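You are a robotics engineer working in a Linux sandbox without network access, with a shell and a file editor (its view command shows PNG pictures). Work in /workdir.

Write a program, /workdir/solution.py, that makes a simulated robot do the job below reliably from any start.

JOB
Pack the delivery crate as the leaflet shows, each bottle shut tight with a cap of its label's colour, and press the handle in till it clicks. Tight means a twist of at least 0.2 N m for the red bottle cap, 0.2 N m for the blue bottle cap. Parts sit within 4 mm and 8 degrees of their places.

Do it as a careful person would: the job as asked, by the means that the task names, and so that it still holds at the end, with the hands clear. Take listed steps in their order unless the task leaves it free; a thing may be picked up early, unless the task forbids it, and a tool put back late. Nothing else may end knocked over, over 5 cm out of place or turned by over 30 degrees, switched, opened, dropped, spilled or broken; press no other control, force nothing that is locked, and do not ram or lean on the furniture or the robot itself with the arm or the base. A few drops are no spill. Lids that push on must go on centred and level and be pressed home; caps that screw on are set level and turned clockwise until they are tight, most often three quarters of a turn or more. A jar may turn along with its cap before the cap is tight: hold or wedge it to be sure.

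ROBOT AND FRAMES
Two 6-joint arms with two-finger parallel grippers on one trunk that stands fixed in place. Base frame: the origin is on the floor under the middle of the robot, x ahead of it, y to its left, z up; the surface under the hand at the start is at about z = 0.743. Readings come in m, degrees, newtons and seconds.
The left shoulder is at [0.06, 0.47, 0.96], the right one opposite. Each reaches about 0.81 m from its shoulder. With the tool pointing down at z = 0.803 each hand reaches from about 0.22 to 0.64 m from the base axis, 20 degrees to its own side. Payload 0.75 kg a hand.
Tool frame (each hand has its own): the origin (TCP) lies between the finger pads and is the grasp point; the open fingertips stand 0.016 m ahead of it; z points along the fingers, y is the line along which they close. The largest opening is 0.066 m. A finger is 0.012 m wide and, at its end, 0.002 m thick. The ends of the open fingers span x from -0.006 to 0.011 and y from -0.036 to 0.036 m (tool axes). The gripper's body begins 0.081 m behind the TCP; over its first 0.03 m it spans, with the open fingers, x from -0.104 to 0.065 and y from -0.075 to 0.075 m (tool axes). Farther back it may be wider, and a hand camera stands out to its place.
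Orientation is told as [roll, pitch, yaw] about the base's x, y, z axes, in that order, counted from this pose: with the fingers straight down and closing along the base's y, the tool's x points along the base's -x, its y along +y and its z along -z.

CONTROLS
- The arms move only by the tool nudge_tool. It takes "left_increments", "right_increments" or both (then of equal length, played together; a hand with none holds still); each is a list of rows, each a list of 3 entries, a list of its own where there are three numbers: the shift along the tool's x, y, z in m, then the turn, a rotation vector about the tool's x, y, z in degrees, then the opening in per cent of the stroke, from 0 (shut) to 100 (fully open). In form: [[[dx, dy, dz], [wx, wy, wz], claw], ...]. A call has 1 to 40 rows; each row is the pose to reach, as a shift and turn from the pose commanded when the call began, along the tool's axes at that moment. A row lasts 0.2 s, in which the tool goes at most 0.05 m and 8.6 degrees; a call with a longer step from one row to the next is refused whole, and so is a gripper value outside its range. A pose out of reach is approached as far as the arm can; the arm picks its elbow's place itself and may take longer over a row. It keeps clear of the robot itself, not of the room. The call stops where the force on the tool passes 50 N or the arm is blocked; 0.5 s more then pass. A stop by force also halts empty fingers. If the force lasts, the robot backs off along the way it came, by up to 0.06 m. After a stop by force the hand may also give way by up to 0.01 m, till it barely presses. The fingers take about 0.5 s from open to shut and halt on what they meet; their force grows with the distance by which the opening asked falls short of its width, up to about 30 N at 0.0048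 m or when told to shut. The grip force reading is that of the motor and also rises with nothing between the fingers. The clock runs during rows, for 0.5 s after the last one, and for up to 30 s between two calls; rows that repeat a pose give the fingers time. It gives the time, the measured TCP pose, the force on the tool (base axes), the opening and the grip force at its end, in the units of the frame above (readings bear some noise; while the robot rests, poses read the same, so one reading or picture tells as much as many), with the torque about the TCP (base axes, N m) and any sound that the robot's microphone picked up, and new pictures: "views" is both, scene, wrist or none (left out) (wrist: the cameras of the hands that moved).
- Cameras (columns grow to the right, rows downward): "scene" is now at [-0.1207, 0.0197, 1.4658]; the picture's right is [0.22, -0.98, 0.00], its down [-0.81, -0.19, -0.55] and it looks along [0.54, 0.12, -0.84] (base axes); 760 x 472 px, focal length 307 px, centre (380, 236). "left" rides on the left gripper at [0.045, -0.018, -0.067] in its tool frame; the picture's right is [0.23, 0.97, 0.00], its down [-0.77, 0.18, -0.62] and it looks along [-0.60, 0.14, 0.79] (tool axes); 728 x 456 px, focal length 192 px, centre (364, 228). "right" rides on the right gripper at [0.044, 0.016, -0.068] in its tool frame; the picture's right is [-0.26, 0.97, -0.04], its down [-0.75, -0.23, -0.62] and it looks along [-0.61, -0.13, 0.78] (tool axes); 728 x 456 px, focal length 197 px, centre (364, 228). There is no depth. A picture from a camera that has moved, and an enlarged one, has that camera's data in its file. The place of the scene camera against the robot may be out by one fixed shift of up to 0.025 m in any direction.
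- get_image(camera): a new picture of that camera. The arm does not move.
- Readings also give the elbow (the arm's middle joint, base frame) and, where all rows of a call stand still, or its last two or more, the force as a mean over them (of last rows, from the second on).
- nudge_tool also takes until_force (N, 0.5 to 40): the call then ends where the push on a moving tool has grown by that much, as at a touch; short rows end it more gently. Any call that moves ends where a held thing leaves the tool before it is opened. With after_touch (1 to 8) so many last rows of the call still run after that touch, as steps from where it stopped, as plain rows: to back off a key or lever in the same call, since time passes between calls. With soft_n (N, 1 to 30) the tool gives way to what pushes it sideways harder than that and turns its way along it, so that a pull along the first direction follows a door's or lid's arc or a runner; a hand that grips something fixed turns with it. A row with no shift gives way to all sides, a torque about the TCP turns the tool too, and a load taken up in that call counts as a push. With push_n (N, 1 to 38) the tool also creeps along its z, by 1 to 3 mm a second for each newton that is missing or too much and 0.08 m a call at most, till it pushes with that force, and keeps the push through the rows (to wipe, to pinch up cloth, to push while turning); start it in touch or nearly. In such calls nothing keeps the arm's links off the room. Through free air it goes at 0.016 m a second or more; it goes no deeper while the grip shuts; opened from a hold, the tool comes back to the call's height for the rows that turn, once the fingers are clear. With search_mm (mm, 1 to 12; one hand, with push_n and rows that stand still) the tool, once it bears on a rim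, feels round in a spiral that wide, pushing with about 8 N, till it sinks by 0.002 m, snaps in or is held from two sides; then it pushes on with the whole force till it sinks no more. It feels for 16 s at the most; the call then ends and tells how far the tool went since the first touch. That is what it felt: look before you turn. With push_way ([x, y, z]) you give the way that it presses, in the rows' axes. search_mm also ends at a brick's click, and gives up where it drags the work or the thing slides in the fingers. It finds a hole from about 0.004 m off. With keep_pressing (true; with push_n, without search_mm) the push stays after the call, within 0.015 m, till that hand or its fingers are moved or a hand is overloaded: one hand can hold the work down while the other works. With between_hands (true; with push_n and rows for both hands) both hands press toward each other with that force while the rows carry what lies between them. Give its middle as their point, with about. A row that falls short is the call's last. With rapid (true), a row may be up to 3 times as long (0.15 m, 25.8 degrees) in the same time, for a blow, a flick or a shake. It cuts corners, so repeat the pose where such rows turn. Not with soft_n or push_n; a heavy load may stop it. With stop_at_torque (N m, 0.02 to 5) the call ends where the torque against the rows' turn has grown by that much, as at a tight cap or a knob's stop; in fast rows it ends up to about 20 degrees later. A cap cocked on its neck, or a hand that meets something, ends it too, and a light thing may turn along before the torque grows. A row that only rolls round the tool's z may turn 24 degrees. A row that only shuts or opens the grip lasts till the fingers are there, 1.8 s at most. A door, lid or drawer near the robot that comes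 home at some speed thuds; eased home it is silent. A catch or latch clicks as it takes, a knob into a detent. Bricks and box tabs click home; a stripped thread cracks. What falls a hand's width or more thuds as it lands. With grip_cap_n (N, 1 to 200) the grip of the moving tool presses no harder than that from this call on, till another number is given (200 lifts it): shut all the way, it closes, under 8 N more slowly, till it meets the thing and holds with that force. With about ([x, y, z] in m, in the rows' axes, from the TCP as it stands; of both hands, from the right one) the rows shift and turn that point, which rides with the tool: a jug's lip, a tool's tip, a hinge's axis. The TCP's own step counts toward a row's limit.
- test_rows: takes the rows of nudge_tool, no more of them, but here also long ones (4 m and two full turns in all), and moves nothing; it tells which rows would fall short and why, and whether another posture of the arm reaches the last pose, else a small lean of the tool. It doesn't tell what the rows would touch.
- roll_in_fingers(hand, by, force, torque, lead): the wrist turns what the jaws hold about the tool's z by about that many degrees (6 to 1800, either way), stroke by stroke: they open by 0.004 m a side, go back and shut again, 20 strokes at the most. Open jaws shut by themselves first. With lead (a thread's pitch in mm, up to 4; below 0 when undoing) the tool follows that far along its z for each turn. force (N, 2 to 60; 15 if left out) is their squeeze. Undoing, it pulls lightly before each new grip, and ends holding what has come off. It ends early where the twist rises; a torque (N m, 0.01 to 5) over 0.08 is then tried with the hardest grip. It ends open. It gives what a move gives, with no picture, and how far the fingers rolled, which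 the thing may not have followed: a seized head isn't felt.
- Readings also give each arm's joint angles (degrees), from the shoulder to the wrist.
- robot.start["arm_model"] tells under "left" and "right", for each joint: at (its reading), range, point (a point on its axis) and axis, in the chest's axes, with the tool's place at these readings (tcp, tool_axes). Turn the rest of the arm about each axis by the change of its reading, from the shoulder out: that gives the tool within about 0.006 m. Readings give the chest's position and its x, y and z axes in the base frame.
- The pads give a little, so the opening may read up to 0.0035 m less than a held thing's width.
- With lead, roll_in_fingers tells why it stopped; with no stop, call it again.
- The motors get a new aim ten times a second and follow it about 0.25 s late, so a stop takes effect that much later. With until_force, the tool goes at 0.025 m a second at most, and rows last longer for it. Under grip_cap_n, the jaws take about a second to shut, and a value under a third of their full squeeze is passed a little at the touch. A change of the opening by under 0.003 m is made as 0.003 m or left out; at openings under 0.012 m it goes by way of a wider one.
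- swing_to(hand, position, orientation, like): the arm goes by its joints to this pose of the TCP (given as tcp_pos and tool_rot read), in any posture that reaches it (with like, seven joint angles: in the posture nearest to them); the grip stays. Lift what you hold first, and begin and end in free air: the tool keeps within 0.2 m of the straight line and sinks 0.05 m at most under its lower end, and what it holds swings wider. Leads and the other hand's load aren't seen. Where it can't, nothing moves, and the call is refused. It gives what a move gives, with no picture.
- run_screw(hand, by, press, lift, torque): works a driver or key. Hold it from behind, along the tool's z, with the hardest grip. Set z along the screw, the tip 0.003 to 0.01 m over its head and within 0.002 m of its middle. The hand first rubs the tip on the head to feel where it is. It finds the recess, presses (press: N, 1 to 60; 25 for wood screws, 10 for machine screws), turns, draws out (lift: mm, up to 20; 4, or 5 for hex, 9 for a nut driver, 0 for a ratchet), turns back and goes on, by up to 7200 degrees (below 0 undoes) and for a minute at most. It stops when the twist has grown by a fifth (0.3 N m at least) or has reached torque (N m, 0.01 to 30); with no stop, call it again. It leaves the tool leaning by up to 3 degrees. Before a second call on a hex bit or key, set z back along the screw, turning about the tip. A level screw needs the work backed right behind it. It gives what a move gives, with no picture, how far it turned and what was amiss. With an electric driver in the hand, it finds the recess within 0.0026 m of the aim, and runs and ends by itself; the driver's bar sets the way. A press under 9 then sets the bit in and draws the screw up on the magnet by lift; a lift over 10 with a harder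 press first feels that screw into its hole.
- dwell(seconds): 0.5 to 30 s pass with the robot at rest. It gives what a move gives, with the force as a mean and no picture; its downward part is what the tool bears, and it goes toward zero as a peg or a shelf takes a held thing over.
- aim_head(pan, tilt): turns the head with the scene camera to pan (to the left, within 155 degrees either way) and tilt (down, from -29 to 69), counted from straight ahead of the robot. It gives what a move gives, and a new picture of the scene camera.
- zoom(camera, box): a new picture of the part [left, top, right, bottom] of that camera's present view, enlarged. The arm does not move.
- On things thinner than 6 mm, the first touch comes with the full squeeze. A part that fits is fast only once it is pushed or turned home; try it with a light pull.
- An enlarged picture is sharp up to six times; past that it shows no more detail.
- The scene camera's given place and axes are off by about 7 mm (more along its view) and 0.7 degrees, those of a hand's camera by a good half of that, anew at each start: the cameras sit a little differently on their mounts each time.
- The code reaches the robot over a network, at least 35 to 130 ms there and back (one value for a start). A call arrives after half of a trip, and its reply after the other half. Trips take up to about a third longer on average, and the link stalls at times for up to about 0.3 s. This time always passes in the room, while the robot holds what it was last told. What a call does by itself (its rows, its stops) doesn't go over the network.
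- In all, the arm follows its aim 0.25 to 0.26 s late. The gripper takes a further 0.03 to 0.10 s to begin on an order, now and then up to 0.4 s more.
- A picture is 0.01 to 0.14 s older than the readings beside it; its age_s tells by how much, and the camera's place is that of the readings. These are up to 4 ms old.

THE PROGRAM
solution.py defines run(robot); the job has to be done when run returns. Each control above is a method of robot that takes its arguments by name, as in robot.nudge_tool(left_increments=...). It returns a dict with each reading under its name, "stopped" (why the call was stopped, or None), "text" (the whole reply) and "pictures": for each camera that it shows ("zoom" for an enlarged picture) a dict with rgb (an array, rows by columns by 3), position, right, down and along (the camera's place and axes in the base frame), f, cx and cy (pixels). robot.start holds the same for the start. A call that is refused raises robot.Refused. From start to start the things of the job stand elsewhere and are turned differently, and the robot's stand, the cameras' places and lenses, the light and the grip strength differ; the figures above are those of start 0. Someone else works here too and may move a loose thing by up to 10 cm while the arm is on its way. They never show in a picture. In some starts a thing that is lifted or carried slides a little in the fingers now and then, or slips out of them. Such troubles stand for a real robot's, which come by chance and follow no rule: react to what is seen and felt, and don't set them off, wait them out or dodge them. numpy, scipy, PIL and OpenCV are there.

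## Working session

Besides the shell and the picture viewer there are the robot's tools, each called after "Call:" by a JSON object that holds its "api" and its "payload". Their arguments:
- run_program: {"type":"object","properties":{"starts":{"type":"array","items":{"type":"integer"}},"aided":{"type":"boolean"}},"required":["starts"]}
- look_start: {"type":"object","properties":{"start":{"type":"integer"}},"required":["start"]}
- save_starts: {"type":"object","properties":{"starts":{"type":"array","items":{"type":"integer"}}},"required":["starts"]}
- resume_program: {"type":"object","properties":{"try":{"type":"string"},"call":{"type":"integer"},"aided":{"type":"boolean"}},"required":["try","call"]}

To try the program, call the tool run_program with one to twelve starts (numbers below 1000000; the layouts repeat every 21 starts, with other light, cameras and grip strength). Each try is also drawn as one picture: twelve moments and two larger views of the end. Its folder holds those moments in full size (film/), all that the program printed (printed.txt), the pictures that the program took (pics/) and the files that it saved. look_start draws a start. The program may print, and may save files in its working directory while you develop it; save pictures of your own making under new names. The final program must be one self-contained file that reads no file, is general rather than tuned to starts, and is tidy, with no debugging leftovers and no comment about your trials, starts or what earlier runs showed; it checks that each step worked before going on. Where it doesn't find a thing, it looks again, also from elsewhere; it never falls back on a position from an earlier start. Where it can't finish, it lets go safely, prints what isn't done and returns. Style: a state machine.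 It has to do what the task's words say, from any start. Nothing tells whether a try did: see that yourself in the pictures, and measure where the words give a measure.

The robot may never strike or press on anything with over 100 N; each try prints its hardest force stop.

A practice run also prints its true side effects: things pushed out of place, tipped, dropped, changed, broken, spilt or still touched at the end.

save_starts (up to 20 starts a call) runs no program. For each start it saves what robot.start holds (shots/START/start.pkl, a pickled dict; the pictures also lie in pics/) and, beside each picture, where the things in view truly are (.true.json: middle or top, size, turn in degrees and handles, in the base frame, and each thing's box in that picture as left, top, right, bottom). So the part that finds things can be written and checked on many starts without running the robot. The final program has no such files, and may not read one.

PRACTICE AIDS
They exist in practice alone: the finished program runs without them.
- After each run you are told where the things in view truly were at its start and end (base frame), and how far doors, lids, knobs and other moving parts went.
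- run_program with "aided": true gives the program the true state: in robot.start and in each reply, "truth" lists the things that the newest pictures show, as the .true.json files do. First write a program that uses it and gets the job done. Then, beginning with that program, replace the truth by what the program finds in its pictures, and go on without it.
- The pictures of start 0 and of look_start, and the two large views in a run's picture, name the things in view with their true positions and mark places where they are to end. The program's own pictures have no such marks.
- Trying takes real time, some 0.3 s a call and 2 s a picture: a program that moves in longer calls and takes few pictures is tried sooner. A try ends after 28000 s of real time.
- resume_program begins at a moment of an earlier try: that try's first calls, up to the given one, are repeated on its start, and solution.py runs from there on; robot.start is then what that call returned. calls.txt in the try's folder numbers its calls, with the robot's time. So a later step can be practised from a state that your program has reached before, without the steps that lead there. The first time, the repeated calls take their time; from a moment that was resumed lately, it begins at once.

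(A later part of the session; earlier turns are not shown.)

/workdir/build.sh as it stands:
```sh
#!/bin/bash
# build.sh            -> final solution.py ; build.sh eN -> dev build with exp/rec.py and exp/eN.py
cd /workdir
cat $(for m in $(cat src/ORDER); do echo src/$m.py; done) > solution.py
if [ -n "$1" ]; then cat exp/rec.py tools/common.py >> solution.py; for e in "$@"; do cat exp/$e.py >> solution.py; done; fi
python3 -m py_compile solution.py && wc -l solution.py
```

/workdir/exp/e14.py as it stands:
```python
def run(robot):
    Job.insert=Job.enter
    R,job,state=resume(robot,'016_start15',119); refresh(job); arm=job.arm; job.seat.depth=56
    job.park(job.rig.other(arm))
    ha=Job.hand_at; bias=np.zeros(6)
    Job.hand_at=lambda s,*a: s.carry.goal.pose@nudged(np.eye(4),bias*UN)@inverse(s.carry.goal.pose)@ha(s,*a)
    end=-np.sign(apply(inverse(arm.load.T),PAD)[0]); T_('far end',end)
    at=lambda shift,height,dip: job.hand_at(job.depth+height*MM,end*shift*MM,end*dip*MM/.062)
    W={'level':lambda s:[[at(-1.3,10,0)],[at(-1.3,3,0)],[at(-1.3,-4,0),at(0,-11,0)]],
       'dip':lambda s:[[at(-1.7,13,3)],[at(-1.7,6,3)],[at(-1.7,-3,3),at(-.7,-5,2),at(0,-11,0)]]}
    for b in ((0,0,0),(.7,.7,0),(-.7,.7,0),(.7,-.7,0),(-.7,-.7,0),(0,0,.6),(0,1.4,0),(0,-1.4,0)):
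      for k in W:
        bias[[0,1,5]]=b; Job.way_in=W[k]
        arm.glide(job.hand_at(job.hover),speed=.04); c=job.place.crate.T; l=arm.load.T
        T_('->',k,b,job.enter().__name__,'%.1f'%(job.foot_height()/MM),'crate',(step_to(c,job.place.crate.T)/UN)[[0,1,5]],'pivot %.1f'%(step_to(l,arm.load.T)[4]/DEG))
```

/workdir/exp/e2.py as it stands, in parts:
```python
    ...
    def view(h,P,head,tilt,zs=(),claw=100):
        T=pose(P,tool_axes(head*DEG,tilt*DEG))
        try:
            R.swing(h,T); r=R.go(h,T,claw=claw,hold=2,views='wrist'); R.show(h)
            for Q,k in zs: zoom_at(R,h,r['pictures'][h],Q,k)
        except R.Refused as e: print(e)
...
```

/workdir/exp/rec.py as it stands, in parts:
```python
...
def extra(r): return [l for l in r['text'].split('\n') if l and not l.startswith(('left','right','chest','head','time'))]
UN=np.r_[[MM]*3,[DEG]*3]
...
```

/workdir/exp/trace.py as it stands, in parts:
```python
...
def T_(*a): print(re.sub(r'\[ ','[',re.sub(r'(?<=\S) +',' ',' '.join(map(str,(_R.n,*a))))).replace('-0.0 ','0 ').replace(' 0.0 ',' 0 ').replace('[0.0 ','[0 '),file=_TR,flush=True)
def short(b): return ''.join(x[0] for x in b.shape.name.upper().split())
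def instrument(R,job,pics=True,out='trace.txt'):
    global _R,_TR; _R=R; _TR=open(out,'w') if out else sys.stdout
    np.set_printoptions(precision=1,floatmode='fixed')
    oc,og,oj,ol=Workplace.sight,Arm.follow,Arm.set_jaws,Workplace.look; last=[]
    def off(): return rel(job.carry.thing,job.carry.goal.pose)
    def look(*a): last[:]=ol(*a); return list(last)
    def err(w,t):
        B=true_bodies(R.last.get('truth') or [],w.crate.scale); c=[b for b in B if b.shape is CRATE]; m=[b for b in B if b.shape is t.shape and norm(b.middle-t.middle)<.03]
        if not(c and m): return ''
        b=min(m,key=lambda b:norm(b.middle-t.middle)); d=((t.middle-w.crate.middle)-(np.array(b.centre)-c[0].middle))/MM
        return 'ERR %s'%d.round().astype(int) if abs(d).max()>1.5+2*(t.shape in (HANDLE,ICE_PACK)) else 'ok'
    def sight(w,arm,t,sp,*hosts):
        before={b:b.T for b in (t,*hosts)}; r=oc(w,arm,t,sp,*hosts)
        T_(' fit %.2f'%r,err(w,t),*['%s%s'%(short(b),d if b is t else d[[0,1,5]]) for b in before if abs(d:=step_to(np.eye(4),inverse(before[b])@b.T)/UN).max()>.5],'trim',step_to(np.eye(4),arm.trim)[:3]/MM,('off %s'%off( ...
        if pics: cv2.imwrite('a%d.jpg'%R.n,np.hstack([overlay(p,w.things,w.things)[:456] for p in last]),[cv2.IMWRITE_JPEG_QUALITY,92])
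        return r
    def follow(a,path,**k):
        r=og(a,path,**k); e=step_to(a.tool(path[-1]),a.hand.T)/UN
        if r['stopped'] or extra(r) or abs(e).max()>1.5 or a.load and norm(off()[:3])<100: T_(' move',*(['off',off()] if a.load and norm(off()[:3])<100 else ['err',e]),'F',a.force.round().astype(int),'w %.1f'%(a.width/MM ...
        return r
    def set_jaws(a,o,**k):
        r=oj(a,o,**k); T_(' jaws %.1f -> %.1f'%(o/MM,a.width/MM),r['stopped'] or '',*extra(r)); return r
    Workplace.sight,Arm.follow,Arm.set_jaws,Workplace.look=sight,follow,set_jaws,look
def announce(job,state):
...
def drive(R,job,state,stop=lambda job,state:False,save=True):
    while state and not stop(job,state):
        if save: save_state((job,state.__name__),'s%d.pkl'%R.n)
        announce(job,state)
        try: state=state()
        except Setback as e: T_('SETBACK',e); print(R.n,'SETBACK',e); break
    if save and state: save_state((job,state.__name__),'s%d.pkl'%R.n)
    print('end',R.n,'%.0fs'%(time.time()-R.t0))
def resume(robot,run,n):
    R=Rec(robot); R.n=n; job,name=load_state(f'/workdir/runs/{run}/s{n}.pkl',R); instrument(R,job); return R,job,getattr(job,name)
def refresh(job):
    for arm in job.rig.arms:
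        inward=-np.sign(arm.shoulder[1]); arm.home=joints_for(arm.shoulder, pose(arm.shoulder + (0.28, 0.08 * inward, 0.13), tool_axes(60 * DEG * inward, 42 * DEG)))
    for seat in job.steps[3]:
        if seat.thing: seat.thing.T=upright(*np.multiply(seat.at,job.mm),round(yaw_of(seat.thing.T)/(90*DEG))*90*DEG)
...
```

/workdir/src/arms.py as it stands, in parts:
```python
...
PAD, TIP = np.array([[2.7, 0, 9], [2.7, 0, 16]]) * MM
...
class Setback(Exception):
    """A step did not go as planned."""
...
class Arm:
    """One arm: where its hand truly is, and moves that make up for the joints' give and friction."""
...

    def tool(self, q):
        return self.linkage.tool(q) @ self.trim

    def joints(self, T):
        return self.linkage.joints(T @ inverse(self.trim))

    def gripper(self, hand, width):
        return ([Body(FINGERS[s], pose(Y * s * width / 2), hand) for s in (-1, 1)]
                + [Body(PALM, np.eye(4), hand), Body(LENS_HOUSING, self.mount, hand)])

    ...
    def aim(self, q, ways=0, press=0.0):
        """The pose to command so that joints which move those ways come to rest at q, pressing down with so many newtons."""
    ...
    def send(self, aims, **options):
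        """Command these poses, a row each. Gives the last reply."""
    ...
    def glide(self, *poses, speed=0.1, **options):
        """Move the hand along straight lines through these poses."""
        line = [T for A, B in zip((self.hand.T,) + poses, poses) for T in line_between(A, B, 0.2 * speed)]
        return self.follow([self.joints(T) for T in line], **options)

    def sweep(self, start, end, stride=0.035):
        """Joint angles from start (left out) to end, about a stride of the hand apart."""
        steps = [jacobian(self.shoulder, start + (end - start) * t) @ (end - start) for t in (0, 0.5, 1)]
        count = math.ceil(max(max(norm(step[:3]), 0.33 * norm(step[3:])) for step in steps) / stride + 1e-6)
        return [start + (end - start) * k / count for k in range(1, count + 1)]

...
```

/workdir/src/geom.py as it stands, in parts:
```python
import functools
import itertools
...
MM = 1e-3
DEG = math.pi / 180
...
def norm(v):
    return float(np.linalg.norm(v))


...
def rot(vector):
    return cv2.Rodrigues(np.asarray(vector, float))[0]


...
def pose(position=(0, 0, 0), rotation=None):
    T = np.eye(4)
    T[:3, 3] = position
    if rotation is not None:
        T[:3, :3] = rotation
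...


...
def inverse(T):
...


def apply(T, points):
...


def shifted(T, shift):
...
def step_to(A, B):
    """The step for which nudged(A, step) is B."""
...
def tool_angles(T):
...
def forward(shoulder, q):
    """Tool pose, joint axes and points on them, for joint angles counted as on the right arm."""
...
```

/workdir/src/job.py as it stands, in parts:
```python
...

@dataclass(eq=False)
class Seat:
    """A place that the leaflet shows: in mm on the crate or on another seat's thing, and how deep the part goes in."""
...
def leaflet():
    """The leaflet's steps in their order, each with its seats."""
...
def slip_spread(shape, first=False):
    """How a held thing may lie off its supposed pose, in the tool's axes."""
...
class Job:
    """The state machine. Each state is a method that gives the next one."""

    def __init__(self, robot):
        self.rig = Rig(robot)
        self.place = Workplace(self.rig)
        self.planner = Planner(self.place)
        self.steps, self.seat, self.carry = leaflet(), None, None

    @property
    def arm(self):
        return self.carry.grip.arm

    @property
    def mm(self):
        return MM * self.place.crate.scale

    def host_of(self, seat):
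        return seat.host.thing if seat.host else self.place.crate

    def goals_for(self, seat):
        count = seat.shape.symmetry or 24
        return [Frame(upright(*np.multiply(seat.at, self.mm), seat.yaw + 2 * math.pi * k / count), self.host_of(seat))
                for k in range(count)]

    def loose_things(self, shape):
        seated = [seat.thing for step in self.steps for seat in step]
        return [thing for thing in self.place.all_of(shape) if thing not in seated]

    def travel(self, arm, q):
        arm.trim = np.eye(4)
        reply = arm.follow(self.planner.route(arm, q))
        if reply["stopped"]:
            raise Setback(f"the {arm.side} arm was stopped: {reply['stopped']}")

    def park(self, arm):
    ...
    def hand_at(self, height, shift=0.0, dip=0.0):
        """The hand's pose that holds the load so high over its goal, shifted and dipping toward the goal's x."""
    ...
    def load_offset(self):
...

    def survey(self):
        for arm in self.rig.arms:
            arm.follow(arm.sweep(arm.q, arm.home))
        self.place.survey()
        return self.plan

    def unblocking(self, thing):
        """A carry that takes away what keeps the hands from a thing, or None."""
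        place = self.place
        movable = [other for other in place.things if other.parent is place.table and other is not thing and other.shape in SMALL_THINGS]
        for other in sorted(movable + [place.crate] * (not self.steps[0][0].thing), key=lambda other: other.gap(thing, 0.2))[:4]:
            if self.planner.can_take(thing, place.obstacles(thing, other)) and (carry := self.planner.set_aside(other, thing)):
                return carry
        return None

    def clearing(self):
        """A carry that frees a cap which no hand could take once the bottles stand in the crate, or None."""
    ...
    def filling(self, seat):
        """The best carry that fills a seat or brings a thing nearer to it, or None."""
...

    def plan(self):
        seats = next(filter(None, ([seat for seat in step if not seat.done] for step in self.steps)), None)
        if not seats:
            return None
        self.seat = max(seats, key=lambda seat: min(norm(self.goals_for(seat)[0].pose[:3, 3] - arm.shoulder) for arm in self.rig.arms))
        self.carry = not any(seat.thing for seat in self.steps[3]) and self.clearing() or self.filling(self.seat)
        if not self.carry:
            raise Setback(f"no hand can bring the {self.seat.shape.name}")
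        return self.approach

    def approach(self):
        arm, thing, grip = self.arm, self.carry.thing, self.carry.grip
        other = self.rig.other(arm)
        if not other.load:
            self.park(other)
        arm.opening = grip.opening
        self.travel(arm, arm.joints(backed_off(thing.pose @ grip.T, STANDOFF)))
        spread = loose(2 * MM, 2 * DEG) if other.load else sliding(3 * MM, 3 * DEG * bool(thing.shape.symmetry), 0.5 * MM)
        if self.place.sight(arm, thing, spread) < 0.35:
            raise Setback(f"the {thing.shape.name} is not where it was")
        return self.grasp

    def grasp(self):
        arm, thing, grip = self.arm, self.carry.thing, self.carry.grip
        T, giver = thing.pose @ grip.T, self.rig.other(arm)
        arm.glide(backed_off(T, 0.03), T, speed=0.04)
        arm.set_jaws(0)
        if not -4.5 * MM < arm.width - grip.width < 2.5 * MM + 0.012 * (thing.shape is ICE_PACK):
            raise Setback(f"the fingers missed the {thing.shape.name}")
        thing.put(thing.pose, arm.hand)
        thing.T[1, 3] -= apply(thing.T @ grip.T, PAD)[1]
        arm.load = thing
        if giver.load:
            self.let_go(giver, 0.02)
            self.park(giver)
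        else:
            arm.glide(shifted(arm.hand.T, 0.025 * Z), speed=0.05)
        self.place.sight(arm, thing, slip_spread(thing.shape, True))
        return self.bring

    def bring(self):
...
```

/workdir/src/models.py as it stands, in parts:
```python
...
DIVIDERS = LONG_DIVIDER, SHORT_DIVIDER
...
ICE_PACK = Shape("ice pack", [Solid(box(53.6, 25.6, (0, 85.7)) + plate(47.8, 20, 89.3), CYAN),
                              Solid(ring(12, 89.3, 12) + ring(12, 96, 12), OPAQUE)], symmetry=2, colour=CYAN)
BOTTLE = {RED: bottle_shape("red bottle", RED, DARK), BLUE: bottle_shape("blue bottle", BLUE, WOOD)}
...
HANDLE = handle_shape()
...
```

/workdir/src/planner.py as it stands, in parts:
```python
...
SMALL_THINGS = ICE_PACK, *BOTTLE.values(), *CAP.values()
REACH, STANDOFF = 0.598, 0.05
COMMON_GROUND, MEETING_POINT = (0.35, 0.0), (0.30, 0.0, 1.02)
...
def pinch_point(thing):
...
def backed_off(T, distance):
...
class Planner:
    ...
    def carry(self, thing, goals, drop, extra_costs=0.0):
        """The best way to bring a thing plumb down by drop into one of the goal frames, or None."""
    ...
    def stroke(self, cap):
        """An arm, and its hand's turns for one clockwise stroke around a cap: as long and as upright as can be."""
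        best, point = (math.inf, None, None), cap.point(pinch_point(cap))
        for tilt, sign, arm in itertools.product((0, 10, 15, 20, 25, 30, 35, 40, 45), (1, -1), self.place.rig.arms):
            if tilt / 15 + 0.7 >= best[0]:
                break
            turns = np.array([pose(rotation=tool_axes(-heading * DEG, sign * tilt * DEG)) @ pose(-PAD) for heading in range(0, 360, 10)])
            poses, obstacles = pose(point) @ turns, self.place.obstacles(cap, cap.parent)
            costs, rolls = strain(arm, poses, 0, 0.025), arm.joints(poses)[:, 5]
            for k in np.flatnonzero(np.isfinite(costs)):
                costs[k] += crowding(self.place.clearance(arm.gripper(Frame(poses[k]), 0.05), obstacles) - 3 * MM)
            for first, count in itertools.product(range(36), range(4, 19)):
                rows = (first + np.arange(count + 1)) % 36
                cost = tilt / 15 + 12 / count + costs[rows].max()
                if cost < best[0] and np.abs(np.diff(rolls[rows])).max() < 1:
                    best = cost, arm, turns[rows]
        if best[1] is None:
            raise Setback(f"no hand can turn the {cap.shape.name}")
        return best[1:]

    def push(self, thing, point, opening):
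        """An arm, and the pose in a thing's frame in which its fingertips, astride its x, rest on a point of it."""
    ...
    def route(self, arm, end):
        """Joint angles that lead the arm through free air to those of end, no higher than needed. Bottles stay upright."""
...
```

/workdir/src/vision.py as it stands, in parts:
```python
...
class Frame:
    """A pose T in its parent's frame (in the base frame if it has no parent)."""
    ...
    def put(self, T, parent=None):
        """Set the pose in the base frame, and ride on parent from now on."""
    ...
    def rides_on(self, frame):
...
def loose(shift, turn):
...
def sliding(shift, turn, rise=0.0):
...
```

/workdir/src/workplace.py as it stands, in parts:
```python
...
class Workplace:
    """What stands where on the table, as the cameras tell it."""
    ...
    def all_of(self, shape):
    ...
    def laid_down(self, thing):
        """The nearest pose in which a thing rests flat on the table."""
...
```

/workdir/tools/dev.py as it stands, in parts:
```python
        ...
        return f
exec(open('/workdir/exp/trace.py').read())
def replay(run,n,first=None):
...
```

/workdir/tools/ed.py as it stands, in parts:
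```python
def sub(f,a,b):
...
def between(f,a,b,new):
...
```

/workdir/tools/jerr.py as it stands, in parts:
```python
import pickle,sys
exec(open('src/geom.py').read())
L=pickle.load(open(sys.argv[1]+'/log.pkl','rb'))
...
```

```bash
cd /workdir
PYTHONPATH=tools python3 - <<'E'
from ed import *
between('src/job.py','    def survey(self):','    def unblocking','''    def run(self):
        state, setbacks = self.survey, collections.Counter()
        while state:
            try:
                state = state()
            except Setback as setback:
                print(f"{state.__name__}: {setback}")
                setbacks[self.seat] += 1
                self.giving_up = setbacks[self.seat] >= PATIENCE
                state = self.recover if setbacks[self.seat] < PATIENCE + 3 else self.report

    def survey(self):
        for arm in self.rig.arms:
            arm.follow(arm.sweep(arm.q, arm.home))
        self.place.survey()
        return self.plan

''')
sub('src/job.py','''        self.steps, self.seat, self.carry = leaflet(), None, None
''','''        self.steps, self.seat, self.carry = leaflet(), None, None
        self.seats, self.tries, self.giving_up = sum(self.steps, []), 0, False
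''')
sub('src/job.py','''        seated = [seat.thing for step in self.steps for seat in step]
        return [thing for thing in self.place.all_of(shape) if thing not in seated]''','''        return [thing for thing in self.place.all_of(shape) if all(thing is not seat.thing for seat in self.seats)]''')
sub('src/job.py','''        reply = arm.follow(self.planner.route(arm, q))
        if reply["stopped"]:
            raise Setback(f"the {arm.side} arm was stopped: {reply['stopped']}")
''','''        arm.follow(self.planner.route(arm, q))
''')
sub('src/job.py','''@dataclass(eq=False)
class Seat:''','''PATIENCE = 6
TIGHT, CAP_PITCH, CAP_TRAVEL = 0.2, 3 * MM, 4 * MM


@dataclass(eq=False)
class Seat:''')
between('src/job.py','    def plan(self):','',
'''    def plan(self):
        seats = next(filter(None, ([seat for seat in step if not seat.done] for step in self.steps)), None)
        if not seats:
            return self.inspect
        self.seat = max(seats, key=lambda seat: bool(seat.thing) + min(norm(self.goals_for(seat)[0].pose[:3, 3] - arm.shoulder)
                                                                       for arm in self.rig.arms))
        if self.seat.thing:
            return self.tighten if self.seat.host else self.press
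        self.carry = not any(seat.thing for seat in self.steps[3]) and self.clearing() or self.filling(self.seat)
        if not self.carry:
            raise Setback(f"no hand can bring the {self.seat.shape.name}")
        return self.approach

    def approach(self):
        arm, thing, grip = self.arm, self.carry.thing, self.carry.grip
        other = self.rig.other(arm)
        if not other.load:
            self.park(other)
        arm.opening = grip.opening
        self.travel(arm, arm.joints(backed_off(thing.pose @ grip.T, STANDOFF)))
        spread = loose(2 * MM, 2 * DEG) if other.load else sliding(3 * MM, 3 * DEG * bool(thing.shape.symmetry), 0.5 * MM)
        if self.place.sight(arm, thing, spread) < 0.35:
            raise Setback(f"the {thing.shape.name} is not where it was")
        return self.grasp

    def grasp(self):
        arm, thing, grip = self.arm, self.carry.thing, self.carry.grip
        T, giver = thing.pose @ grip.T, self.rig.other(arm)
        arm.glide(backed_off(T, 0.03), T, speed=0.04)
        arm.set_jaws(0)
        if not -4.5 * MM < arm.width - grip.width < 2.5 * MM + 0.012 * (thing.shape is ICE_PACK):
            raise Setback(f"the fingers missed the {thing.shape.name}")
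        thing.put(thing.pose, arm.hand)
        thing.T[1, 3] -= apply(thing.T @ grip.T, PAD)[1]
        arm.load = thing
        if giver.load:
            self.let_go(giver, 0.02)
            self.park(giver)
        else:
            arm.glide(shifted(arm.hand.T, 0.025 * Z), speed=0.05)
        self.place.sight(arm, thing, slip_spread(thing.shape, True))
        return self.bring

    def bring(self):
        self.travel(self.arm, self.arm.joints(self.hand_at(0 if self.carry.onward else self.hover)))
        if self.carry.onward:
            self.carry = self.carry.onward
            return self.approach
        self.tries = 0
        return self.enter if self.depth else self.set_down

    @property
    def depth(self):
        return self.seat.depth * self.mm if self.carry.goal.rides_on(self.place.crate) else 0.0

    @property
    def hover(self):
        return self.depth + 16 * MM

    def look_at_load(self):
        return self.place.sight(self.arm, self.arm.load, slip_spread(self.arm.load.shape), *[self.place.crate] * bool(self.depth))

    def again(self, state, trouble):
        self.tries += 1
        if self.tries > 4:
            raise Setback(f"the {self.carry.thing.shape.name} {trouble}")
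        return state

    def set_down(self):
        self.look_at_load()
        self.arm.glide(self.hand_at(0), speed=0.02)
        self.arm.glide(self.hand_at(-1 * MM), speed=0.002, press=3)
        return self.release

    def foot_height(self):
        """How high the highest corner of the load's foot is over the goal."""
        load = self.carry.thing
        foot = load.shape.corners[load.shape.corners[:, 2] < load.shape.low[2] + 1 * MM]
        return load.point(foot)[:, 2].max() - self.carry.goal.pose[2, 3]

    def enter(self):
        """Bring the load's foot past the rim. A divider turns in the fingers if its far end catches, so that end leads, clear of its wall."""
        arm, depth = self.arm, self.depth
        self.look_at_load()
        far_end = -math.copysign(arm.load.shape in DIVIDERS, apply(inverse(arm.load.T), PAD)[0])

        def at(height, lead):
            dip = 2.5 * MM * lead * far_end
            return self.hand_at(depth + height * MM + abs(dip), -1.6 * MM * lead * far_end, dip / arm.load.shape.high[0])

        for poses in ([at(10, 1)], [at(3, 1)], [at(-5, 1), at(-7, 0.5), at(-11, 0)]):
            arm.glide(*poses, speed=0.012)
        self.look_at_load()
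        if self.foot_height() < depth - 4.5 * MM:
            return self.sink
        arm.glide(shifted(arm.hand.T, 0.015 * Z), self.hand_at(self.hover), speed=0.04)
        return self.again(self.enter, "catches on the rim")

    def sink(self):
        """Lower the load in steps till it bears on its seat."""
        arm = self.arm
        for height in np.linspace(self.load_offset()[2], 0, 2 + int(max(0, self.load_offset()[2]) / 0.016))[1:]:
            arm.glide(self.hand_at(height), speed=0.025)
            if self.load_offset()[2] > height + 6 * MM:
                break
        else:
            arm.glide(self.hand_at(-2 * MM), speed=0.005, press=4)
        self.look_at_load()
        if self.foot_height() < 3 * MM + 0.015 * (arm.load.shape is HANDLE):
            return self.release
        arm.glide(shifted(self.hand_at(self.foot_height() + 5 * MM), rot(Z * 2.4 * self.tries) @ X * 1.5 * MM), speed=0.02)
        return self.again(self.sink, "does not go home")

    def let_go(self, arm, play):
        arm.load = None
        arm.follow([arm.q])
        arm.set_jaws(arm.width + play)
        arm.glide(backed_off(arm.hand.T, STANDOFF), speed=0.06)

    def release(self):
        arm, thing, goal = self.arm, self.carry.thing, self.carry.goal
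        thing.put(goal.pose if self.depth else self.place.laid_down(thing), goal.parent)
        if thing.shape is HANDLE:
            thing.T = shifted(thing.T, Z * self.proud)
        self.let_go(arm, 0.012)
        spread = sliding(0.6 * MM, 0.6 * DEG, 3 * MM) if self.depth else sliding(3 * MM, 3 * DEG)
        self.place.sight(arm, thing, spread, *[self.place.crate] * bool(self.depth))
        if self.depth:
            self.seat.thing, self.seat.done = thing, thing.shape in (ICE_PACK, *DIVIDERS, *BOTTLE.values())
        return self.plan

    def tighten(self):
        """Screw a cap down stroke by stroke, till the twist is well over what is asked."""
        cap, crate = self.seat.thing, self.place.crate
        arm, first, stroke = self.planner.stroke(cap)

        def at(angle, rise=0.0):
            return pose(cap.point(pinch_point(cap)) + Z * rise, rot(-Z * angle * DEG)) @ first

        def turn(start, end, pitch=0.0):
            angles = np.linspace(start, end, 2 + int(abs(end - start) / 8))[1:]
            arm.follow([arm.joints(at(angle, -pitch * (0.3 + angle / 360))) for angle in angles])
            return arm.twist

        self.park(self.rig.other(arm))
        arm.opening = CAP_OPENING
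        self.travel(arm, arm.joints(at(0, 0.025)))
        self.place.sight(arm, cap, sliding(1 * MM, 0, 2 * MM), crate)
        arm.glide(at(0), speed=0.03)
        angle = 0
        for _ in range(math.ceil(900 / stroke)):
            if angle:
                turn(angle, 0)
            friction, angle, twists = turn(0, 5), 5, [0, 0]
            arm.set_jaws(0)
            if abs(arm.width - 35 * self.mm) > 4 * MM:
                raise Setback(f"the fingers missed the {cap.shape.name}")
            while angle < stroke and twists[-1] < 1.7 * TIGHT and min(twists[-3:]) < 1.2 * TIGHT:
                start, angle = angle, min(stroke, angle + (10 if twists[-1] > 0.4 * TIGHT else 25))
                twists.append(turn(start, angle, CAP_PITCH) - friction)
            arm.set_jaws(CAP_OPENING)
            self.place.sight(arm, cap, sliding(1 * MM, 0, 2 * MM), crate)
            if twists[-1] >= 1.7 * TIGHT or min(twists[-3:]) >= 1.2 * TIGHT:
                arm.glide(at(angle, 0.025), speed=0.05)
                print(f"the {cap.shape.name} is tight at {max(twists):.2f} N m")
                self.seat.done = True
                return self.plan
        raise Setback(f"the {cap.shape.name} does not get tight")

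    def press(self):
        return None

    def recover(self):
        return None

    def inspect(self):
        return None

    def report(self):
        return None
''')
sub('src/job.py','''        thing.put(goal.pose if self.depth else self.place.laid_down(thing), goal.parent)
        if thing.shape is HANDLE:
            thing.T = shifted(thing.T, Z * self.proud)
''','''        thing.put(shifted(goal.pose, Z * max(0, self.load_offset()[2])) if self.depth else self.place.laid_down(thing), goal.parent)
''')
sub('src/planner.py','''        """An arm, and its hand's turns for one clockwise stroke around a cap: as long and as upright as can be."""
        best, point = (math.inf, None, None)''','''        """An arm, its hand's first pose from a cap's middle and the degrees of a clockwise stroke: as long and as upright as can be."""
        best, point = (math.inf, None)''')
sub('src/planner.py','best = cost, arm, turns[rows]','best = cost, arm, turns[first], 10 * count')
sub('src/planner.py','arm.gripper(Frame(poses[k]), 0.05)','arm.gripper(Frame(poses[k]), CAP_OPENING)')
sub('src/planner.py','REACH, STANDOFF = 0.598, 0.05','REACH, STANDOFF, CAP_OPENING = 0.598, 0.05, 0.05')
sub('src/geom.py','import functools','import collections\nimport functools')
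sub('src/arms.py','''            if reply["stopped"]:
                break
        return reply''','''            if reply["stopped"]:
                raise Setback(f"the {self.side} arm was stopped: {reply['stopped']}")
        return reply''')
sub('src/arms.py','''    def tool(self, q):
        return self.linkage''','''    @property
    def twist(self):
        """The torque against a clockwise turn about the upright, as the wrist's last joint feels it."""
        along = forward(self.shoulder, self.q)[0][:3, 2]
        return self.moment @ along / along[2]

    def tool(self, q):
        return self.linkage''')
sub('exp/trace.py','''    Workplace.sight,Arm.follow,Arm.set_jaws,Workplace.look=sight''','''    tw=Arm.twist.fget
    def twist(a): v=tw(a); print('%.2f'%v,end=' ',file=_TR); return v
    Arm.twist=property(twist)
    Workplace.sight,Arm.follow,Arm.set_jaws,Workplace.look=sight''')
sub('exp/trace.py',"if r['stopped'] or extra(r) or abs(e).max()>1.5 or","if r['stopped'] or extra(r) or abs(e).max()>3 or")
sub('exp/trace.py',"def refresh(job):\n","def refresh(job):\n    job.seats,job.tries,job.giving_up=sum(job.steps,[]),0,False\n")
E
cat > exp/e15.py <<'E'
def run(robot):
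    R,job,state=resume(robot,'018_start3',477); refresh(job); drive(R,job,state)
E
./build.sh trace e15
```

```text
2004 solution.py
```

Call:
{"api": "resume_program", "payload": {"try": "018_start3", "call": 477, "aided": true}}

```text
start 3: the program ran to its end; ended at 902 s after 315 calls; force stops 0; side effects: none; picture: runs/023_start3/film.png
truly, at the start (base frame, m): long divider middle [0.355, 0.293, 0.77], turned 79.0 degrees; short divider middle [0.316, 0.301, 0.77], turned 79.0 degrees; ice pack middle [0.47, 0.313, 0.787], turned -149.0 degrees; short divider middle [0.278, 0.309, 0.77], turned -101.0 degrees; ice pack middle [0.527, 0.448, 0.787], turned 4.0 degrees; black coffee bottle middle [0.463, -0.052, 0.808], turned -69.0 degrees; black coffee bottle middle [0.615, -0.177, 0.808], turned 80.0 degrees; milk coffee bottle middle [0.309, 0.004, 0.808], turned -90.0 degrees; milk coffee bottle middle [0.595, 0.062, 0.808], turned 12.0 degrees; red bottle cap middle [0.246, -0.008, 0.748], turned -90.0 degrees; red bottle cap middle [0.252, 0.063, 0.748], turned -83.0 degrees; blue bottle cap middle [0.266, 0.194, 0.748], turned -89.0 degrees; blue bottle cap middle [0.406, 0.389, 0.748], turned -165.0 degrees; carrying handle middle [0.312, -0.161, 0.75], turned -92.0 degrees; slotted stand middle [0.316, 0.301, 0.75], turned -101.0 degrees; delivery crate middle [0.46, 0.152, 0.772], turned -43.0 degrees
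truly, at the end (base frame, m): long divider middle [0.46, 0.152, 0.774], turned 137.0 degrees; short divider middle [0.472, 0.141, 0.774], turned 47.0 degrees; ice pack middle [0.481, 0.175, 0.797], turned -42.0 degrees; short divider middle [0.448, 0.163, 0.774], turned 47.0 degrees; ice pack middle [0.439, 0.129, 0.797], turned 138.0 degrees; black coffee bottle middle [0.446, 0.207, 0.818], turned 46.0 degrees; black coffee bottle middle [0.404, 0.162, 0.818], turned 134.0 degrees; milk coffee bottle middle [0.516, 0.143, 0.818], turned -44.0 degrees; milk coffee bottle middle [0.474, 0.097, 0.818], turned 46.0 degrees; red bottle cap middle [0.404, 0.162, 0.881], turned -150.0 degrees; red bottle cap middle [0.446, 0.207, 0.881], turned -93.0 degrees; blue bottle cap middle [0.474, 0.097, 0.881], turned 90.0 degrees; blue bottle cap middle [0.516, 0.143, 0.881], turned -11.0 degrees; carrying handle middle [0.46, 0.152, 0.854], turned 137.0 degrees; delivery crate middle [0.46, 0.152, 0.772], turned -43.0 degrees; slotted stand middle [0.315, 0.302, 0.75], turned -101.0 degrees
the blue cap is tight at 0.34 N m
the red cap is tight at 0.38 N m
the red cap is tight at 0.38 N m
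end 792 505s
```

```bash
cd /workdir && cat runs/023*/trace.txt runs/023*/printed.txt
```

```text
477 PLAN
477 APPROACH left BC cost 1.5 open 66 tilt 10 10 (0, 0, 127)
482 fit 0.96 ERR [1 2 0] BC[-0.5 -0.4 0.1 0 0.0 0.0] trim [0 -1.0 -0.8] 
482 GRASP
484 jaws 0 -> 34.3 
489 fit 0.98 ok BC[0.5 0 -1.0 1.5 0.2 0.2] trim [0.6 -0.2 -1.0] 
489 BRING
491 move off [-0.3 -1.7 24.0 0.1 -0.1 0.4] F [0 1 0] w 34.3 
491 ENTER
495 fit 0.92 ok BC[-0.4 0.3 1.8 -2.4 -0.3 0.0] C[0 -1.0 0.3] trim [-0.3 -0.2 1.3] off [-1.2 -1.6 24.8 -2.3 -0.5 -0.1]
496 move off [1.2 -0.5 20.6 -0.2 -0.1 -0.0] F [5 -4 0] w 34.3 
497 move off [0.3 -0.3 11.3 -0.3 0.1 0.0] F [2 -2 1] w 34.3 
498 move off [-1.2 -0.9 -1.2 0 0.3 -0.1] F [2 -2 1] w 34.0 
502 fit 0.94 ok BC[-0.1 -0.5 0.4 -1.1 1.2 -0.0] trim [-0.8 -0.1 0.7] off [-0.8 -1.2 -0.4 -0.9 1.3 -0.1]
502 SINK
503 move off [-2.3 -1.1 0 0.1 0.2 0.2] F [4 -4 0] w 34.0 
504 move off [-2.3 -0.7 0 0.3 0.1 0.1] F [-3 4 5] w 34.0 
508 fit 0.97 ERR [0 0 -2] BC[0.5 -0.4 -1.3 0.4 0.6 -0.1] trim [-0.6 -0.7 0.8] off [-1.4 -1.1 -1.2 0.8 0.7 -0.2]
508 RELEASE
510 jaws 45.9 -> 45.9 
515 fit 0.99 ok trim [-1.0 -0.4 1.0] off [0.3 0 0 0 0.0 0.0]
515 PLAN
515 TIGHTEN
520 fit 0.98 ok trim [0.3 -0.2 0.4] off [0.6 0 0.2 0 0.0 0.0]
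0.03 523 jaws 0 -> 33.9 
0.10 0.08 0.07 0.07 0.05 0.10 0.08 531 jaws 50.0 -> 49.9 
535 fit 0.98 ok BC[-0.8 -0.5 -2.3 0 0.0 0.0] trim [-1.0 -0.1 0.9] off [-0.1 -0.5 -2.1 0 0.0 0.0]
-0.05 0.07 538 jaws 0 -> 34.4 
0.09 0.05 0.06 0.07 0.13 0.07 0.07 546 jaws 50.0 -> 50.4 
550 fit 0.97 ok BC[0.4 -0.1 -1.1 0 0.0 0.0] trim [-0.8 0.2 0.9] off [0.2 -0.6 -3.3 0 0.0 0.0]
-0.05 0.04 553 jaws 0 -> 34.7 
0.05 0.10 0.38 557 jaws 50.0 -> 49.6 
561 fit 1.00 ok trim [0.1 -0.6 0.7] off [0 -0.3 -3.3 0 0.0 0.0]
562 PLAN
562 APPROACH left RC cost 1.1 open 66 tilt 0 0 (0, 0, 127)
567 fit 0.86 ERR [-1 2 0] trim [-0.1 -0.4 -0.8] 
567 GRASP
569 jaws 0 -> 34.1 
574 fit 0.97 ok RC[0 0.7 -0.9 0.7 0.6 0.6] trim [0 -0.7 -0.6] 
574 BRING
575 move off [2.0 1.3 27.1 0.6 -0.3 -0.0] F [1 -1 1] w 34.1 
575 ENTER
579 fit 0.95 ok RC[-0.3 -0.1 -0.3 -2.4 -0.8 -0.1] trim [0.1 -0.1 -0.7] off [2.0 1.1 27.8 -1.9 -1.1 -0.4]
580 move off [0 1.0 21.0 0.1 -0.1 0.1] F [-4 2 0] w 34.1 
581 move off [0 1.7 14.1 0 -0.1 0.1] F [2 0 2] w 34.1 
582 move off [0.3 0.4 -0.6 0 -0.1 0.1] F [1 0 3] w 34.0 
586 fit 0.96 ok RC[-0.1 0 0.5 -0.6 0.4 0.0] trim [0.2 -0.6 -0.0] off [-0.2 0.6 -0.4 -0.5 0.3 0.0]
586 SINK
587 move off [-1.4 0.5 -0.4 0 0 -0.1] F [-3 2 -1] w 34.0 
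588 move off [-0.8 -1.6 -0.5 -0.3 0 -0.1] F [0 1 2] w 34.0 
592 fit 0.98 ok RC[0 0.1 0.2 -0.6 0.3 0.2] trim [0.2 -0.7 -0.1] off [-0.9 -1.4 -0.1 -1.0 0.3 0.2]
592 RELEASE
594 jaws 46.0 -> 46.0 
599 fit 0.98 ok RC[-0.7 -1.1 0.1 0 0.0 -0.0] trim [-0.2 -0.7 0.1] off [-0.7 -1.1 0.1 0 0.0 -0.0]
599 PLAN
599 TIGHTEN
604 fit 0.97 ok RC[0.2 -0.4 -0.8 0 0.0 0.0] trim [0.1 0.2 0.7] off [-0.4 -1.5 -0.6 0 0.0 -0.0]
0.04 607 jaws 0 -> 34.7 
0.04 0.12 0.01 0.09 0.07 0.13 0.11 0.06 616 jaws 50.0 -> 49.6 
620 fit 0.90 ok trim [-0.9 -0.3 0.1] off [-0.4 -1.5 -0.6 0 0.0 -0.0]
-0.03 0.05 623 jaws 0 -> 34.7 
0.05 0.07 0.10 0.04 0.04 0.08 0.07 631 jaws 50.0 -> 49.6 
635 fit 0.95 ok RC[0.1 0.8 -2.5 0 0.0 0.0] trim [-0.4 -0.5 -0.1] off [-0.3 -0.7 -3.2 0 0.0 -0.0]
-0.06 0.07 638 jaws 0 -> 33.9 
0.07 0.10 0.33 0.40 0.29 0.45 645 jaws 50.0 -> 50.0 
649 fit 0.99 ok RC[-0.3 0.6 0 0 0.0 0.0] trim [0.3 -0.8 -0.4] off [-0.7 -0.1 -3.2 0 0.0 -0.0]
650 PLAN
650 APPROACH left RC cost 1.2 open 66 tilt 0 0 (0, 0, 127)
655 fit 0.88 ERR [-1 2 0] trim [-0.2 -1.3 -0.2] 
655 GRASP
657 jaws 0 -> 34.4 
662 fit 0.81 ERR [-1 2 0] RC[0.7 0.3 -1.1 -0.5 -0.3 0.1] trim [-0.2 -1.4 -0.4] 
662 BRING
663 move off [-0.8 1.2 24.5 0.1 -0.2 0.4] F [3 -3 -1] w 34.4 
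663 ENTER
667 fit 0.89 ok RC[-0.5 0.4 -0.9 0.6 0 -0.1] trim [-0.8 -0.2 0.6] off [-0.5 1.5 23.2 0.9 -0.4 0.2]
668 move off [-1.9 0 17.9 0.2 0 0.4] F [1 0 1] w 34.4 
669 move off [-0.9 0.7 12.6 0.1 0 0.4] F [1 0 2] w 34.4 
670 move off [-0.1 -0.1 -0.7 0.1 0 0.4] F [0 0 1] w 34.4 
674 fit 0.88 ok RC[0.3 0.1 0.6 -0.1 0 -0.3] trim [-0.2 -1.0 0.4] off [0.1 -0.1 0.4 0.1 -0.2 0.0]
674 SINK
675 move off [-0.2 -0.3 0.2 0 0 0.1] F [1 -2 0] w 34.4 
676 move off [0 -0.4 -0.8 -0.1 -0.1 0.0] F [0 -1 8] w 34.4 
680 fit 0.87 ok trim [-0.1 -1.2 0.4] off [-0.1 -0.4 -0.6 -0.1 -0.3 0.0]
680 RELEASE
682 jaws 46.4 -> 46.4 
687 fit 0.88 ok RC[-0.5 -0.2 -0.4 0 0.0 -0.0] trim [-0.2 -1.3 1.0] off [-0.5 -0.2 -0.4 0 0.0 -0.0]
687 PLAN
687 TIGHTEN
692 fit 0.90 ok trim [-0.1 -0.8 -0.2] off [-0.6 -0.2 -0.4 0 0.0 -0.0]
0.04 695 jaws 0 -> 34.3 
0.06 0.09 0.03 0.08 0.07 0.09 0.09 703 jaws 50.0 -> 50.3 
707 fit 0.96 ok RC[0.8 -0.2 -1.4 0 0.0 0.0] trim [0.1 0.2 -0.2] off [0.2 -0.4 -1.8 0 0.0 -0.0]
-0.08 0.06 710 jaws 0 -> 34.1 
0.09 0.08 0.05 0.06 0.06 0.09 0.09 718 jaws 50.0 -> 50.0 
722 fit 0.92 ok RC[0.3 -0.5 -1.4 0 0.0 0.0] trim [0 0.7 -0.0] off [0.4 -0.9 -3.2 0 0.0 -0.0]
-0.04 0.07 725 jaws 0 -> 34.3 
0.07 0.13 0.29 729 move err [0.9 3.9 0.7 0.4 0.1 1.2] F [-2 3 4] w 34.7 
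0.33 0.31 0.45 732 jaws 50.0 -> 50.3 
736 fit 0.95 ok trim [-0.3 0.4 -0.5] off [0.4 -0.9 -3.2 0 0.0 -0.0]
737 PLAN
737 APPROACH right H cost 5.0 open 44 tilt 0 40 relay
743 fit 0.89 ok trim [-0.3 0.2 0.5] 
743 GRASP
745 jaws 0 -> 7.0 
750 fit 0.95 ERR [-4 2 1] H[0.3 0.2 0.2 0 -0.1 -0.5] trim [-0.3 0.2 0.5] 
750 BRING
751 move off [0.6 -0.2 -0.5 0.1 0.1 -0.2] F [0 0 -2] w 7.0 
751 APPROACH left H cost 0 open 44 tilt 42 18 (0, 0, 27)
756 fit 0.90 ok H[-1.1 -0.4 0.2 0.1 0 0.3] trim [-0.2 0.1 0.2] 
756 GRASP
758 jaws 0 -> 16.9 
760 jaws 27.0 -> 26.9 
766 fit 0.98 H[-0.3 -0.9 -0.9 -0.3 0.2 -0.4] trim [-0.1 -0.6 -0.1] 
766 BRING
767 move off [2.5 -0.7 54.8 -0.1 -0.1 -0.2] F [2 -1 1] w 16.9 
767 ENTER
771 fit 0.97 ok H[1.1 1.7 -0.1 0.7 -0.2 0.1] trim [-0.5 -0.1 0.0] off [2.6 0.8 54.8 0.5 -0.2 -0.1]
772 move off [1.4 -0.6 48.6 0.2 -0.2 -0.0] F [1 0 1] w 16.9 
773 move off [2.3 0.4 42.2 0.1 -0.5 0.0] F [1 -2 1] w 16.9 
774 move off [2.0 -0.8 26.9 -0.1 -0.5 0.4] F [0 0 1] w 16.9 
778 fit 0.98 ok H[-1.9 0.3 -0.3 0.2 0.6 -0.1] trim [-0.2 -0.5 -0.0] off [0.1 -0.6 26.9 -0.1 0.3 0.2]
778 SINK
779 move off [0.2 0.5 11.8 0.1 0 0.0] F [1 -1 0] w 16.9 
780 move off [-0.7 0.3 0 0.1 0.3 0.1] F [1 -1 4] w 16.9 
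781 move off [-0.7 -0.1 0 0 0.2 0.1] F [-4 3 3] w 16.9 
785 fit 0.97 ok trim [0.1 -0.6 -0.5] off [0.3 -0.3 0.6 -0.1 -0.1 0.2]
785 RELEASE
787 jaws 28.9 -> 28.9 
792 fit 0.95 ok trim [-0.3 -0.6 0.0] off [-0.4 0.2 0.5 0 0.0 0.2]
792 PLAN
792 PRESS
the blue cap is tight at 0.34 N m
the red cap is tight at 0.38 N m
the red cap is tight at 0.38 N m
end 792 505s
```

```bash
cd /workdir && python3 tools/mont.py tmp/e8.png 1 0.9 runs/023_start3/a756.jpg runs/023_start3/a771.jpg runs/023_start3/a792.jpg
```

```text
(no output)
```

View /workdir/tmp/e8.png

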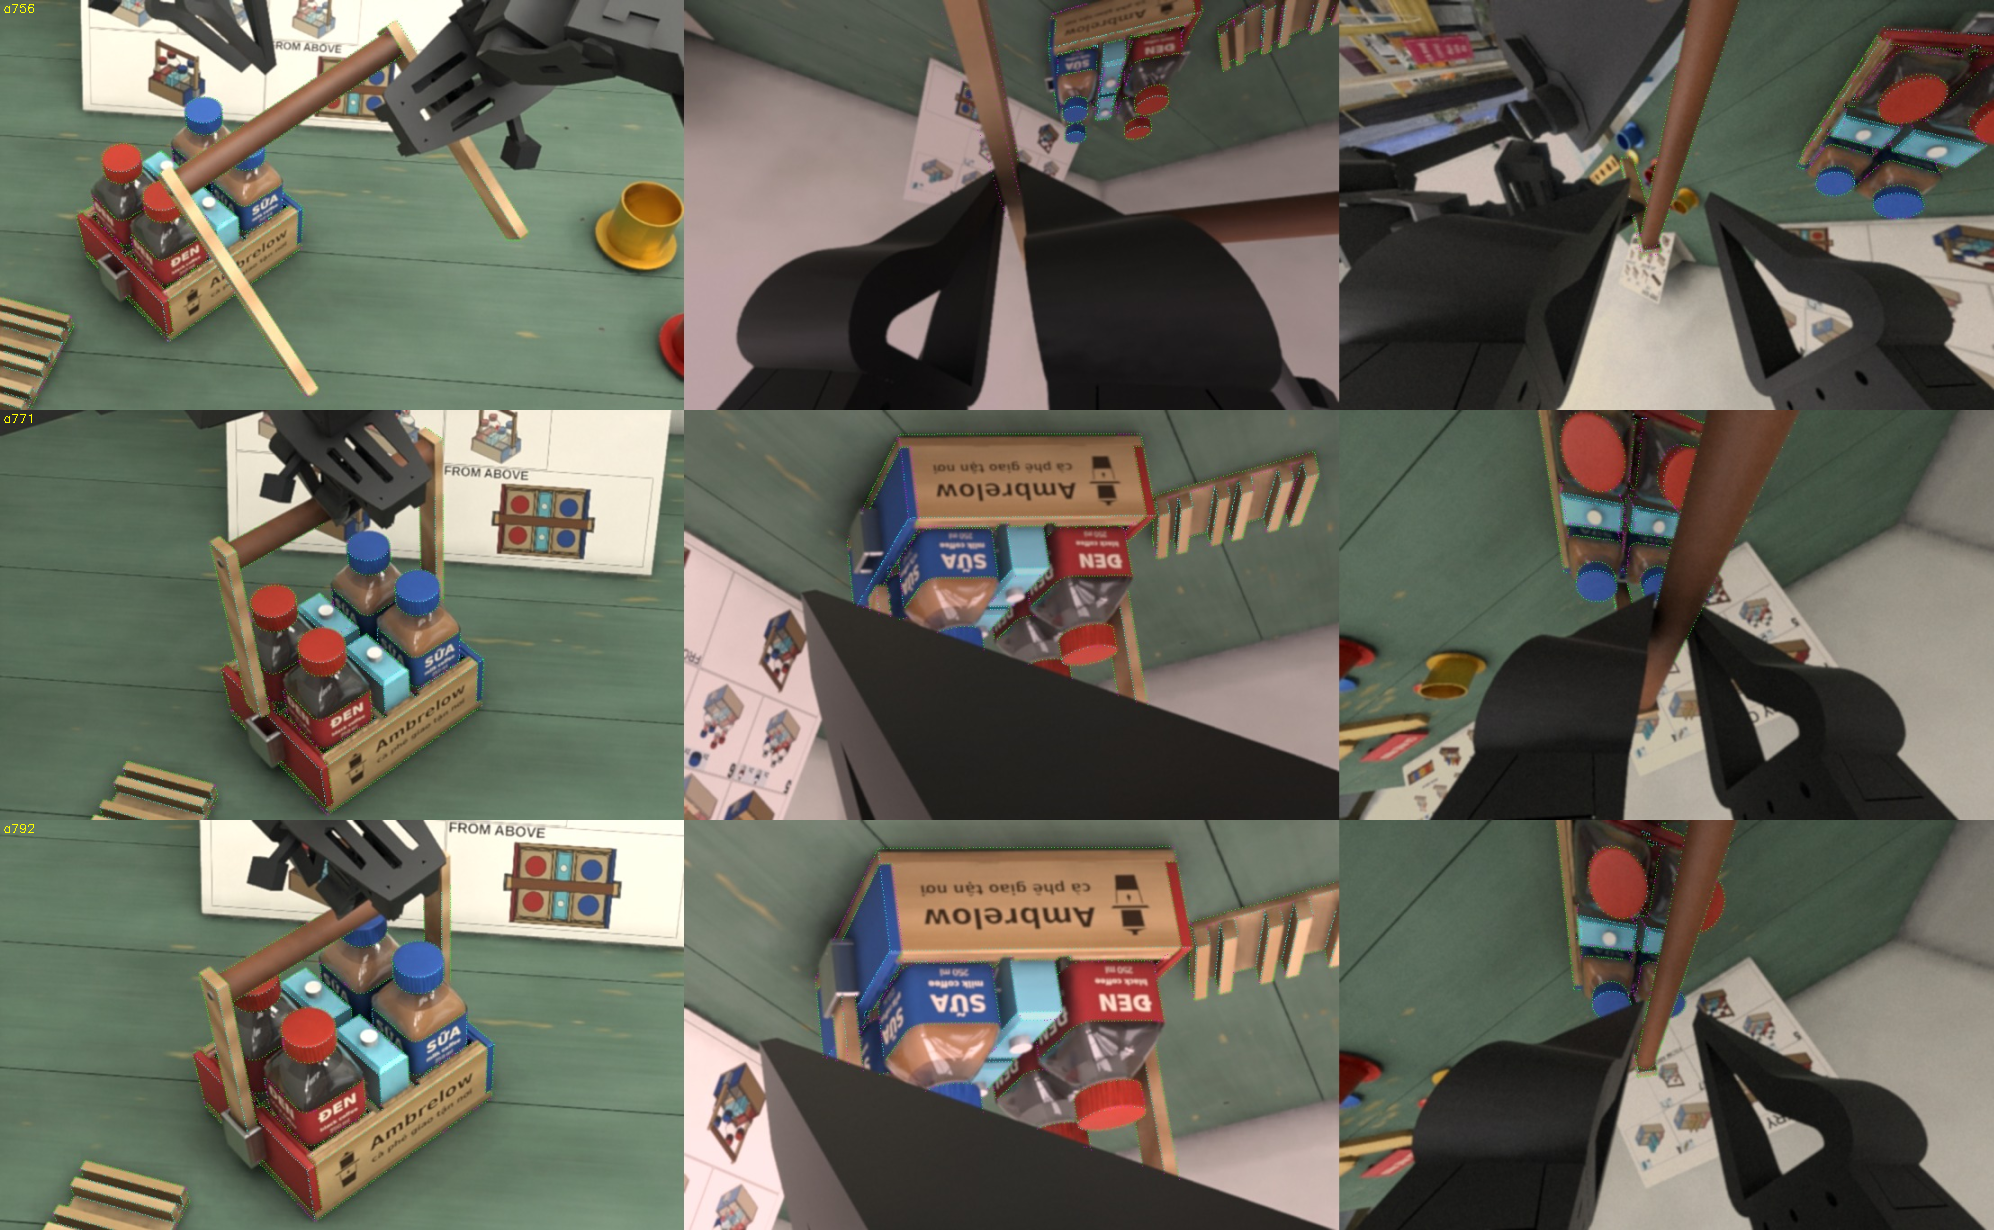

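```bash
cd /workdir && cat > exp/e16.py <<'E'
def run(robot):
    R,job,state=resume(robot,'023_start3',792); h=job.seat.thing
    arm,touch=job.planner.push(h,Z*169.8*job.mm,.01); T_(arm.side,tool_angles(h.pose@touch))
    arm.opening=.01; T=h.pose@touch
    job.travel(arm,arm.joints(shifted(T,Z*.02)))
    job.place.sight(arm,h,sliding(.6*MM,.6*DEG,2*MM),job.place.crate); T=h.pose@touch
    arm.glide(shifted(T,Z*.008),speed=.02); arm.glide(T,speed=.02)
    for f in (4,8,12,16,20,25,30,35):
        q=arm.joints(shifted(T,Z*(arm.hand.T[2,3]-T[2,3])))
        r=arm.send([arm.aim(q,0,f-2),arm.aim(q,0,f)]*1)
        T_(f,step_to(T,arm.hand.T)/UN,arm.force,arm.width,extra(r),[(k,v) for k,v in r.items() if not k.startswith(('left','right','chest','head','time','text','pict','truth'))])
    job.place.sight(arm,h,sliding(.6*MM,.6*DEG,4*MM),job.place.crate)
    arm.glide(shifted(T,Z*.03),speed=.03)
    job.place.sight(arm,h,sliding(.6*MM,.6*DEG,4*MM),job.place.crate)
E
./build.sh trace e16
```

```text
2016 solution.py
```

Call:
{"api": "resume_program", "payload": {"try": "023_start3", "call": 792, "aided": true}}

```text
start 3: the program ran to its end; ended at 920 s after 24 calls; force stops 0; side effects: none; picture: runs/024_start3/film.png
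truly, at the start (base frame, m): long divider middle [0.355, 0.293, 0.77], turned 79.0 degrees; short divider middle [0.316, 0.301, 0.77], turned 79.0 degrees; ice pack middle [0.47, 0.313, 0.787], turned -149.0 degrees; short divider middle [0.278, 0.309, 0.77], turned -101.0 degrees; ice pack middle [0.527, 0.448, 0.787], turned 4.0 degrees; black coffee bottle middle [0.463, -0.052, 0.808], turned -69.0 degrees; black coffee bottle middle [0.615, -0.177, 0.808], turned 80.0 degrees; milk coffee bottle middle [0.309, 0.004, 0.808], turned -90.0 degrees; milk coffee bottle middle [0.595, 0.062, 0.808], turned 12.0 degrees; red bottle cap middle [0.246, -0.008, 0.748], turned -90.0 degrees; red bottle cap middle [0.252, 0.063, 0.748], turned -83.0 degrees; blue bottle cap middle [0.266, 0.194, 0.748], turned -89.0 degrees; blue bottle cap middle [0.406, 0.389, 0.748], turned -165.0 degrees; carrying handle middle [0.312, -0.161, 0.75], turned -92.0 degrees; slotted stand middle [0.316, 0.301, 0.75], turned -101.0 degrees; delivery crate middle [0.46, 0.152, 0.772], turned -43.0 degrees
truly, at the end (base frame, m): long divider middle [0.46, 0.152, 0.774], turned 137.0 degrees; short divider middle [0.472, 0.141, 0.774], turned 47.0 degrees; ice pack middle [0.481, 0.175, 0.797], turned -42.0 degrees; ice pack middle [0.439, 0.129, 0.797], turned 138.0 degrees; black coffee bottle middle [0.446, 0.207, 0.818], turned 46.0 degrees; black coffee bottle middle [0.404, 0.162, 0.818], turned 134.0 degrees; milk coffee bottle middle [0.516, 0.143, 0.818], turned -44.0 degrees; milk coffee bottle middle [0.474, 0.097, 0.818], turned 46.0 degrees; red bottle cap middle [0.404, 0.162, 0.881], turned -150.0 degrees; red bottle cap middle [0.446, 0.207, 0.881], turned -93.0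 degrees; blue bottle cap middle [0.474, 0.097, 0.881], turned 90.0 degrees; blue bottle cap middle [0.516, 0.143, 0.881], turned -11.0 degrees; carrying handle middle [0.46, 0.152, 0.854], turned 138.0 degrees; delivery crate middle [0.46, 0.152, 0.772], turned -43.0 degrees; slotted stand middle [0.315, 0.302, 0.75], turned -101.0 degrees; leaflet middle [0.752, 0.102, 0.874], turned -90.0 degrees
```

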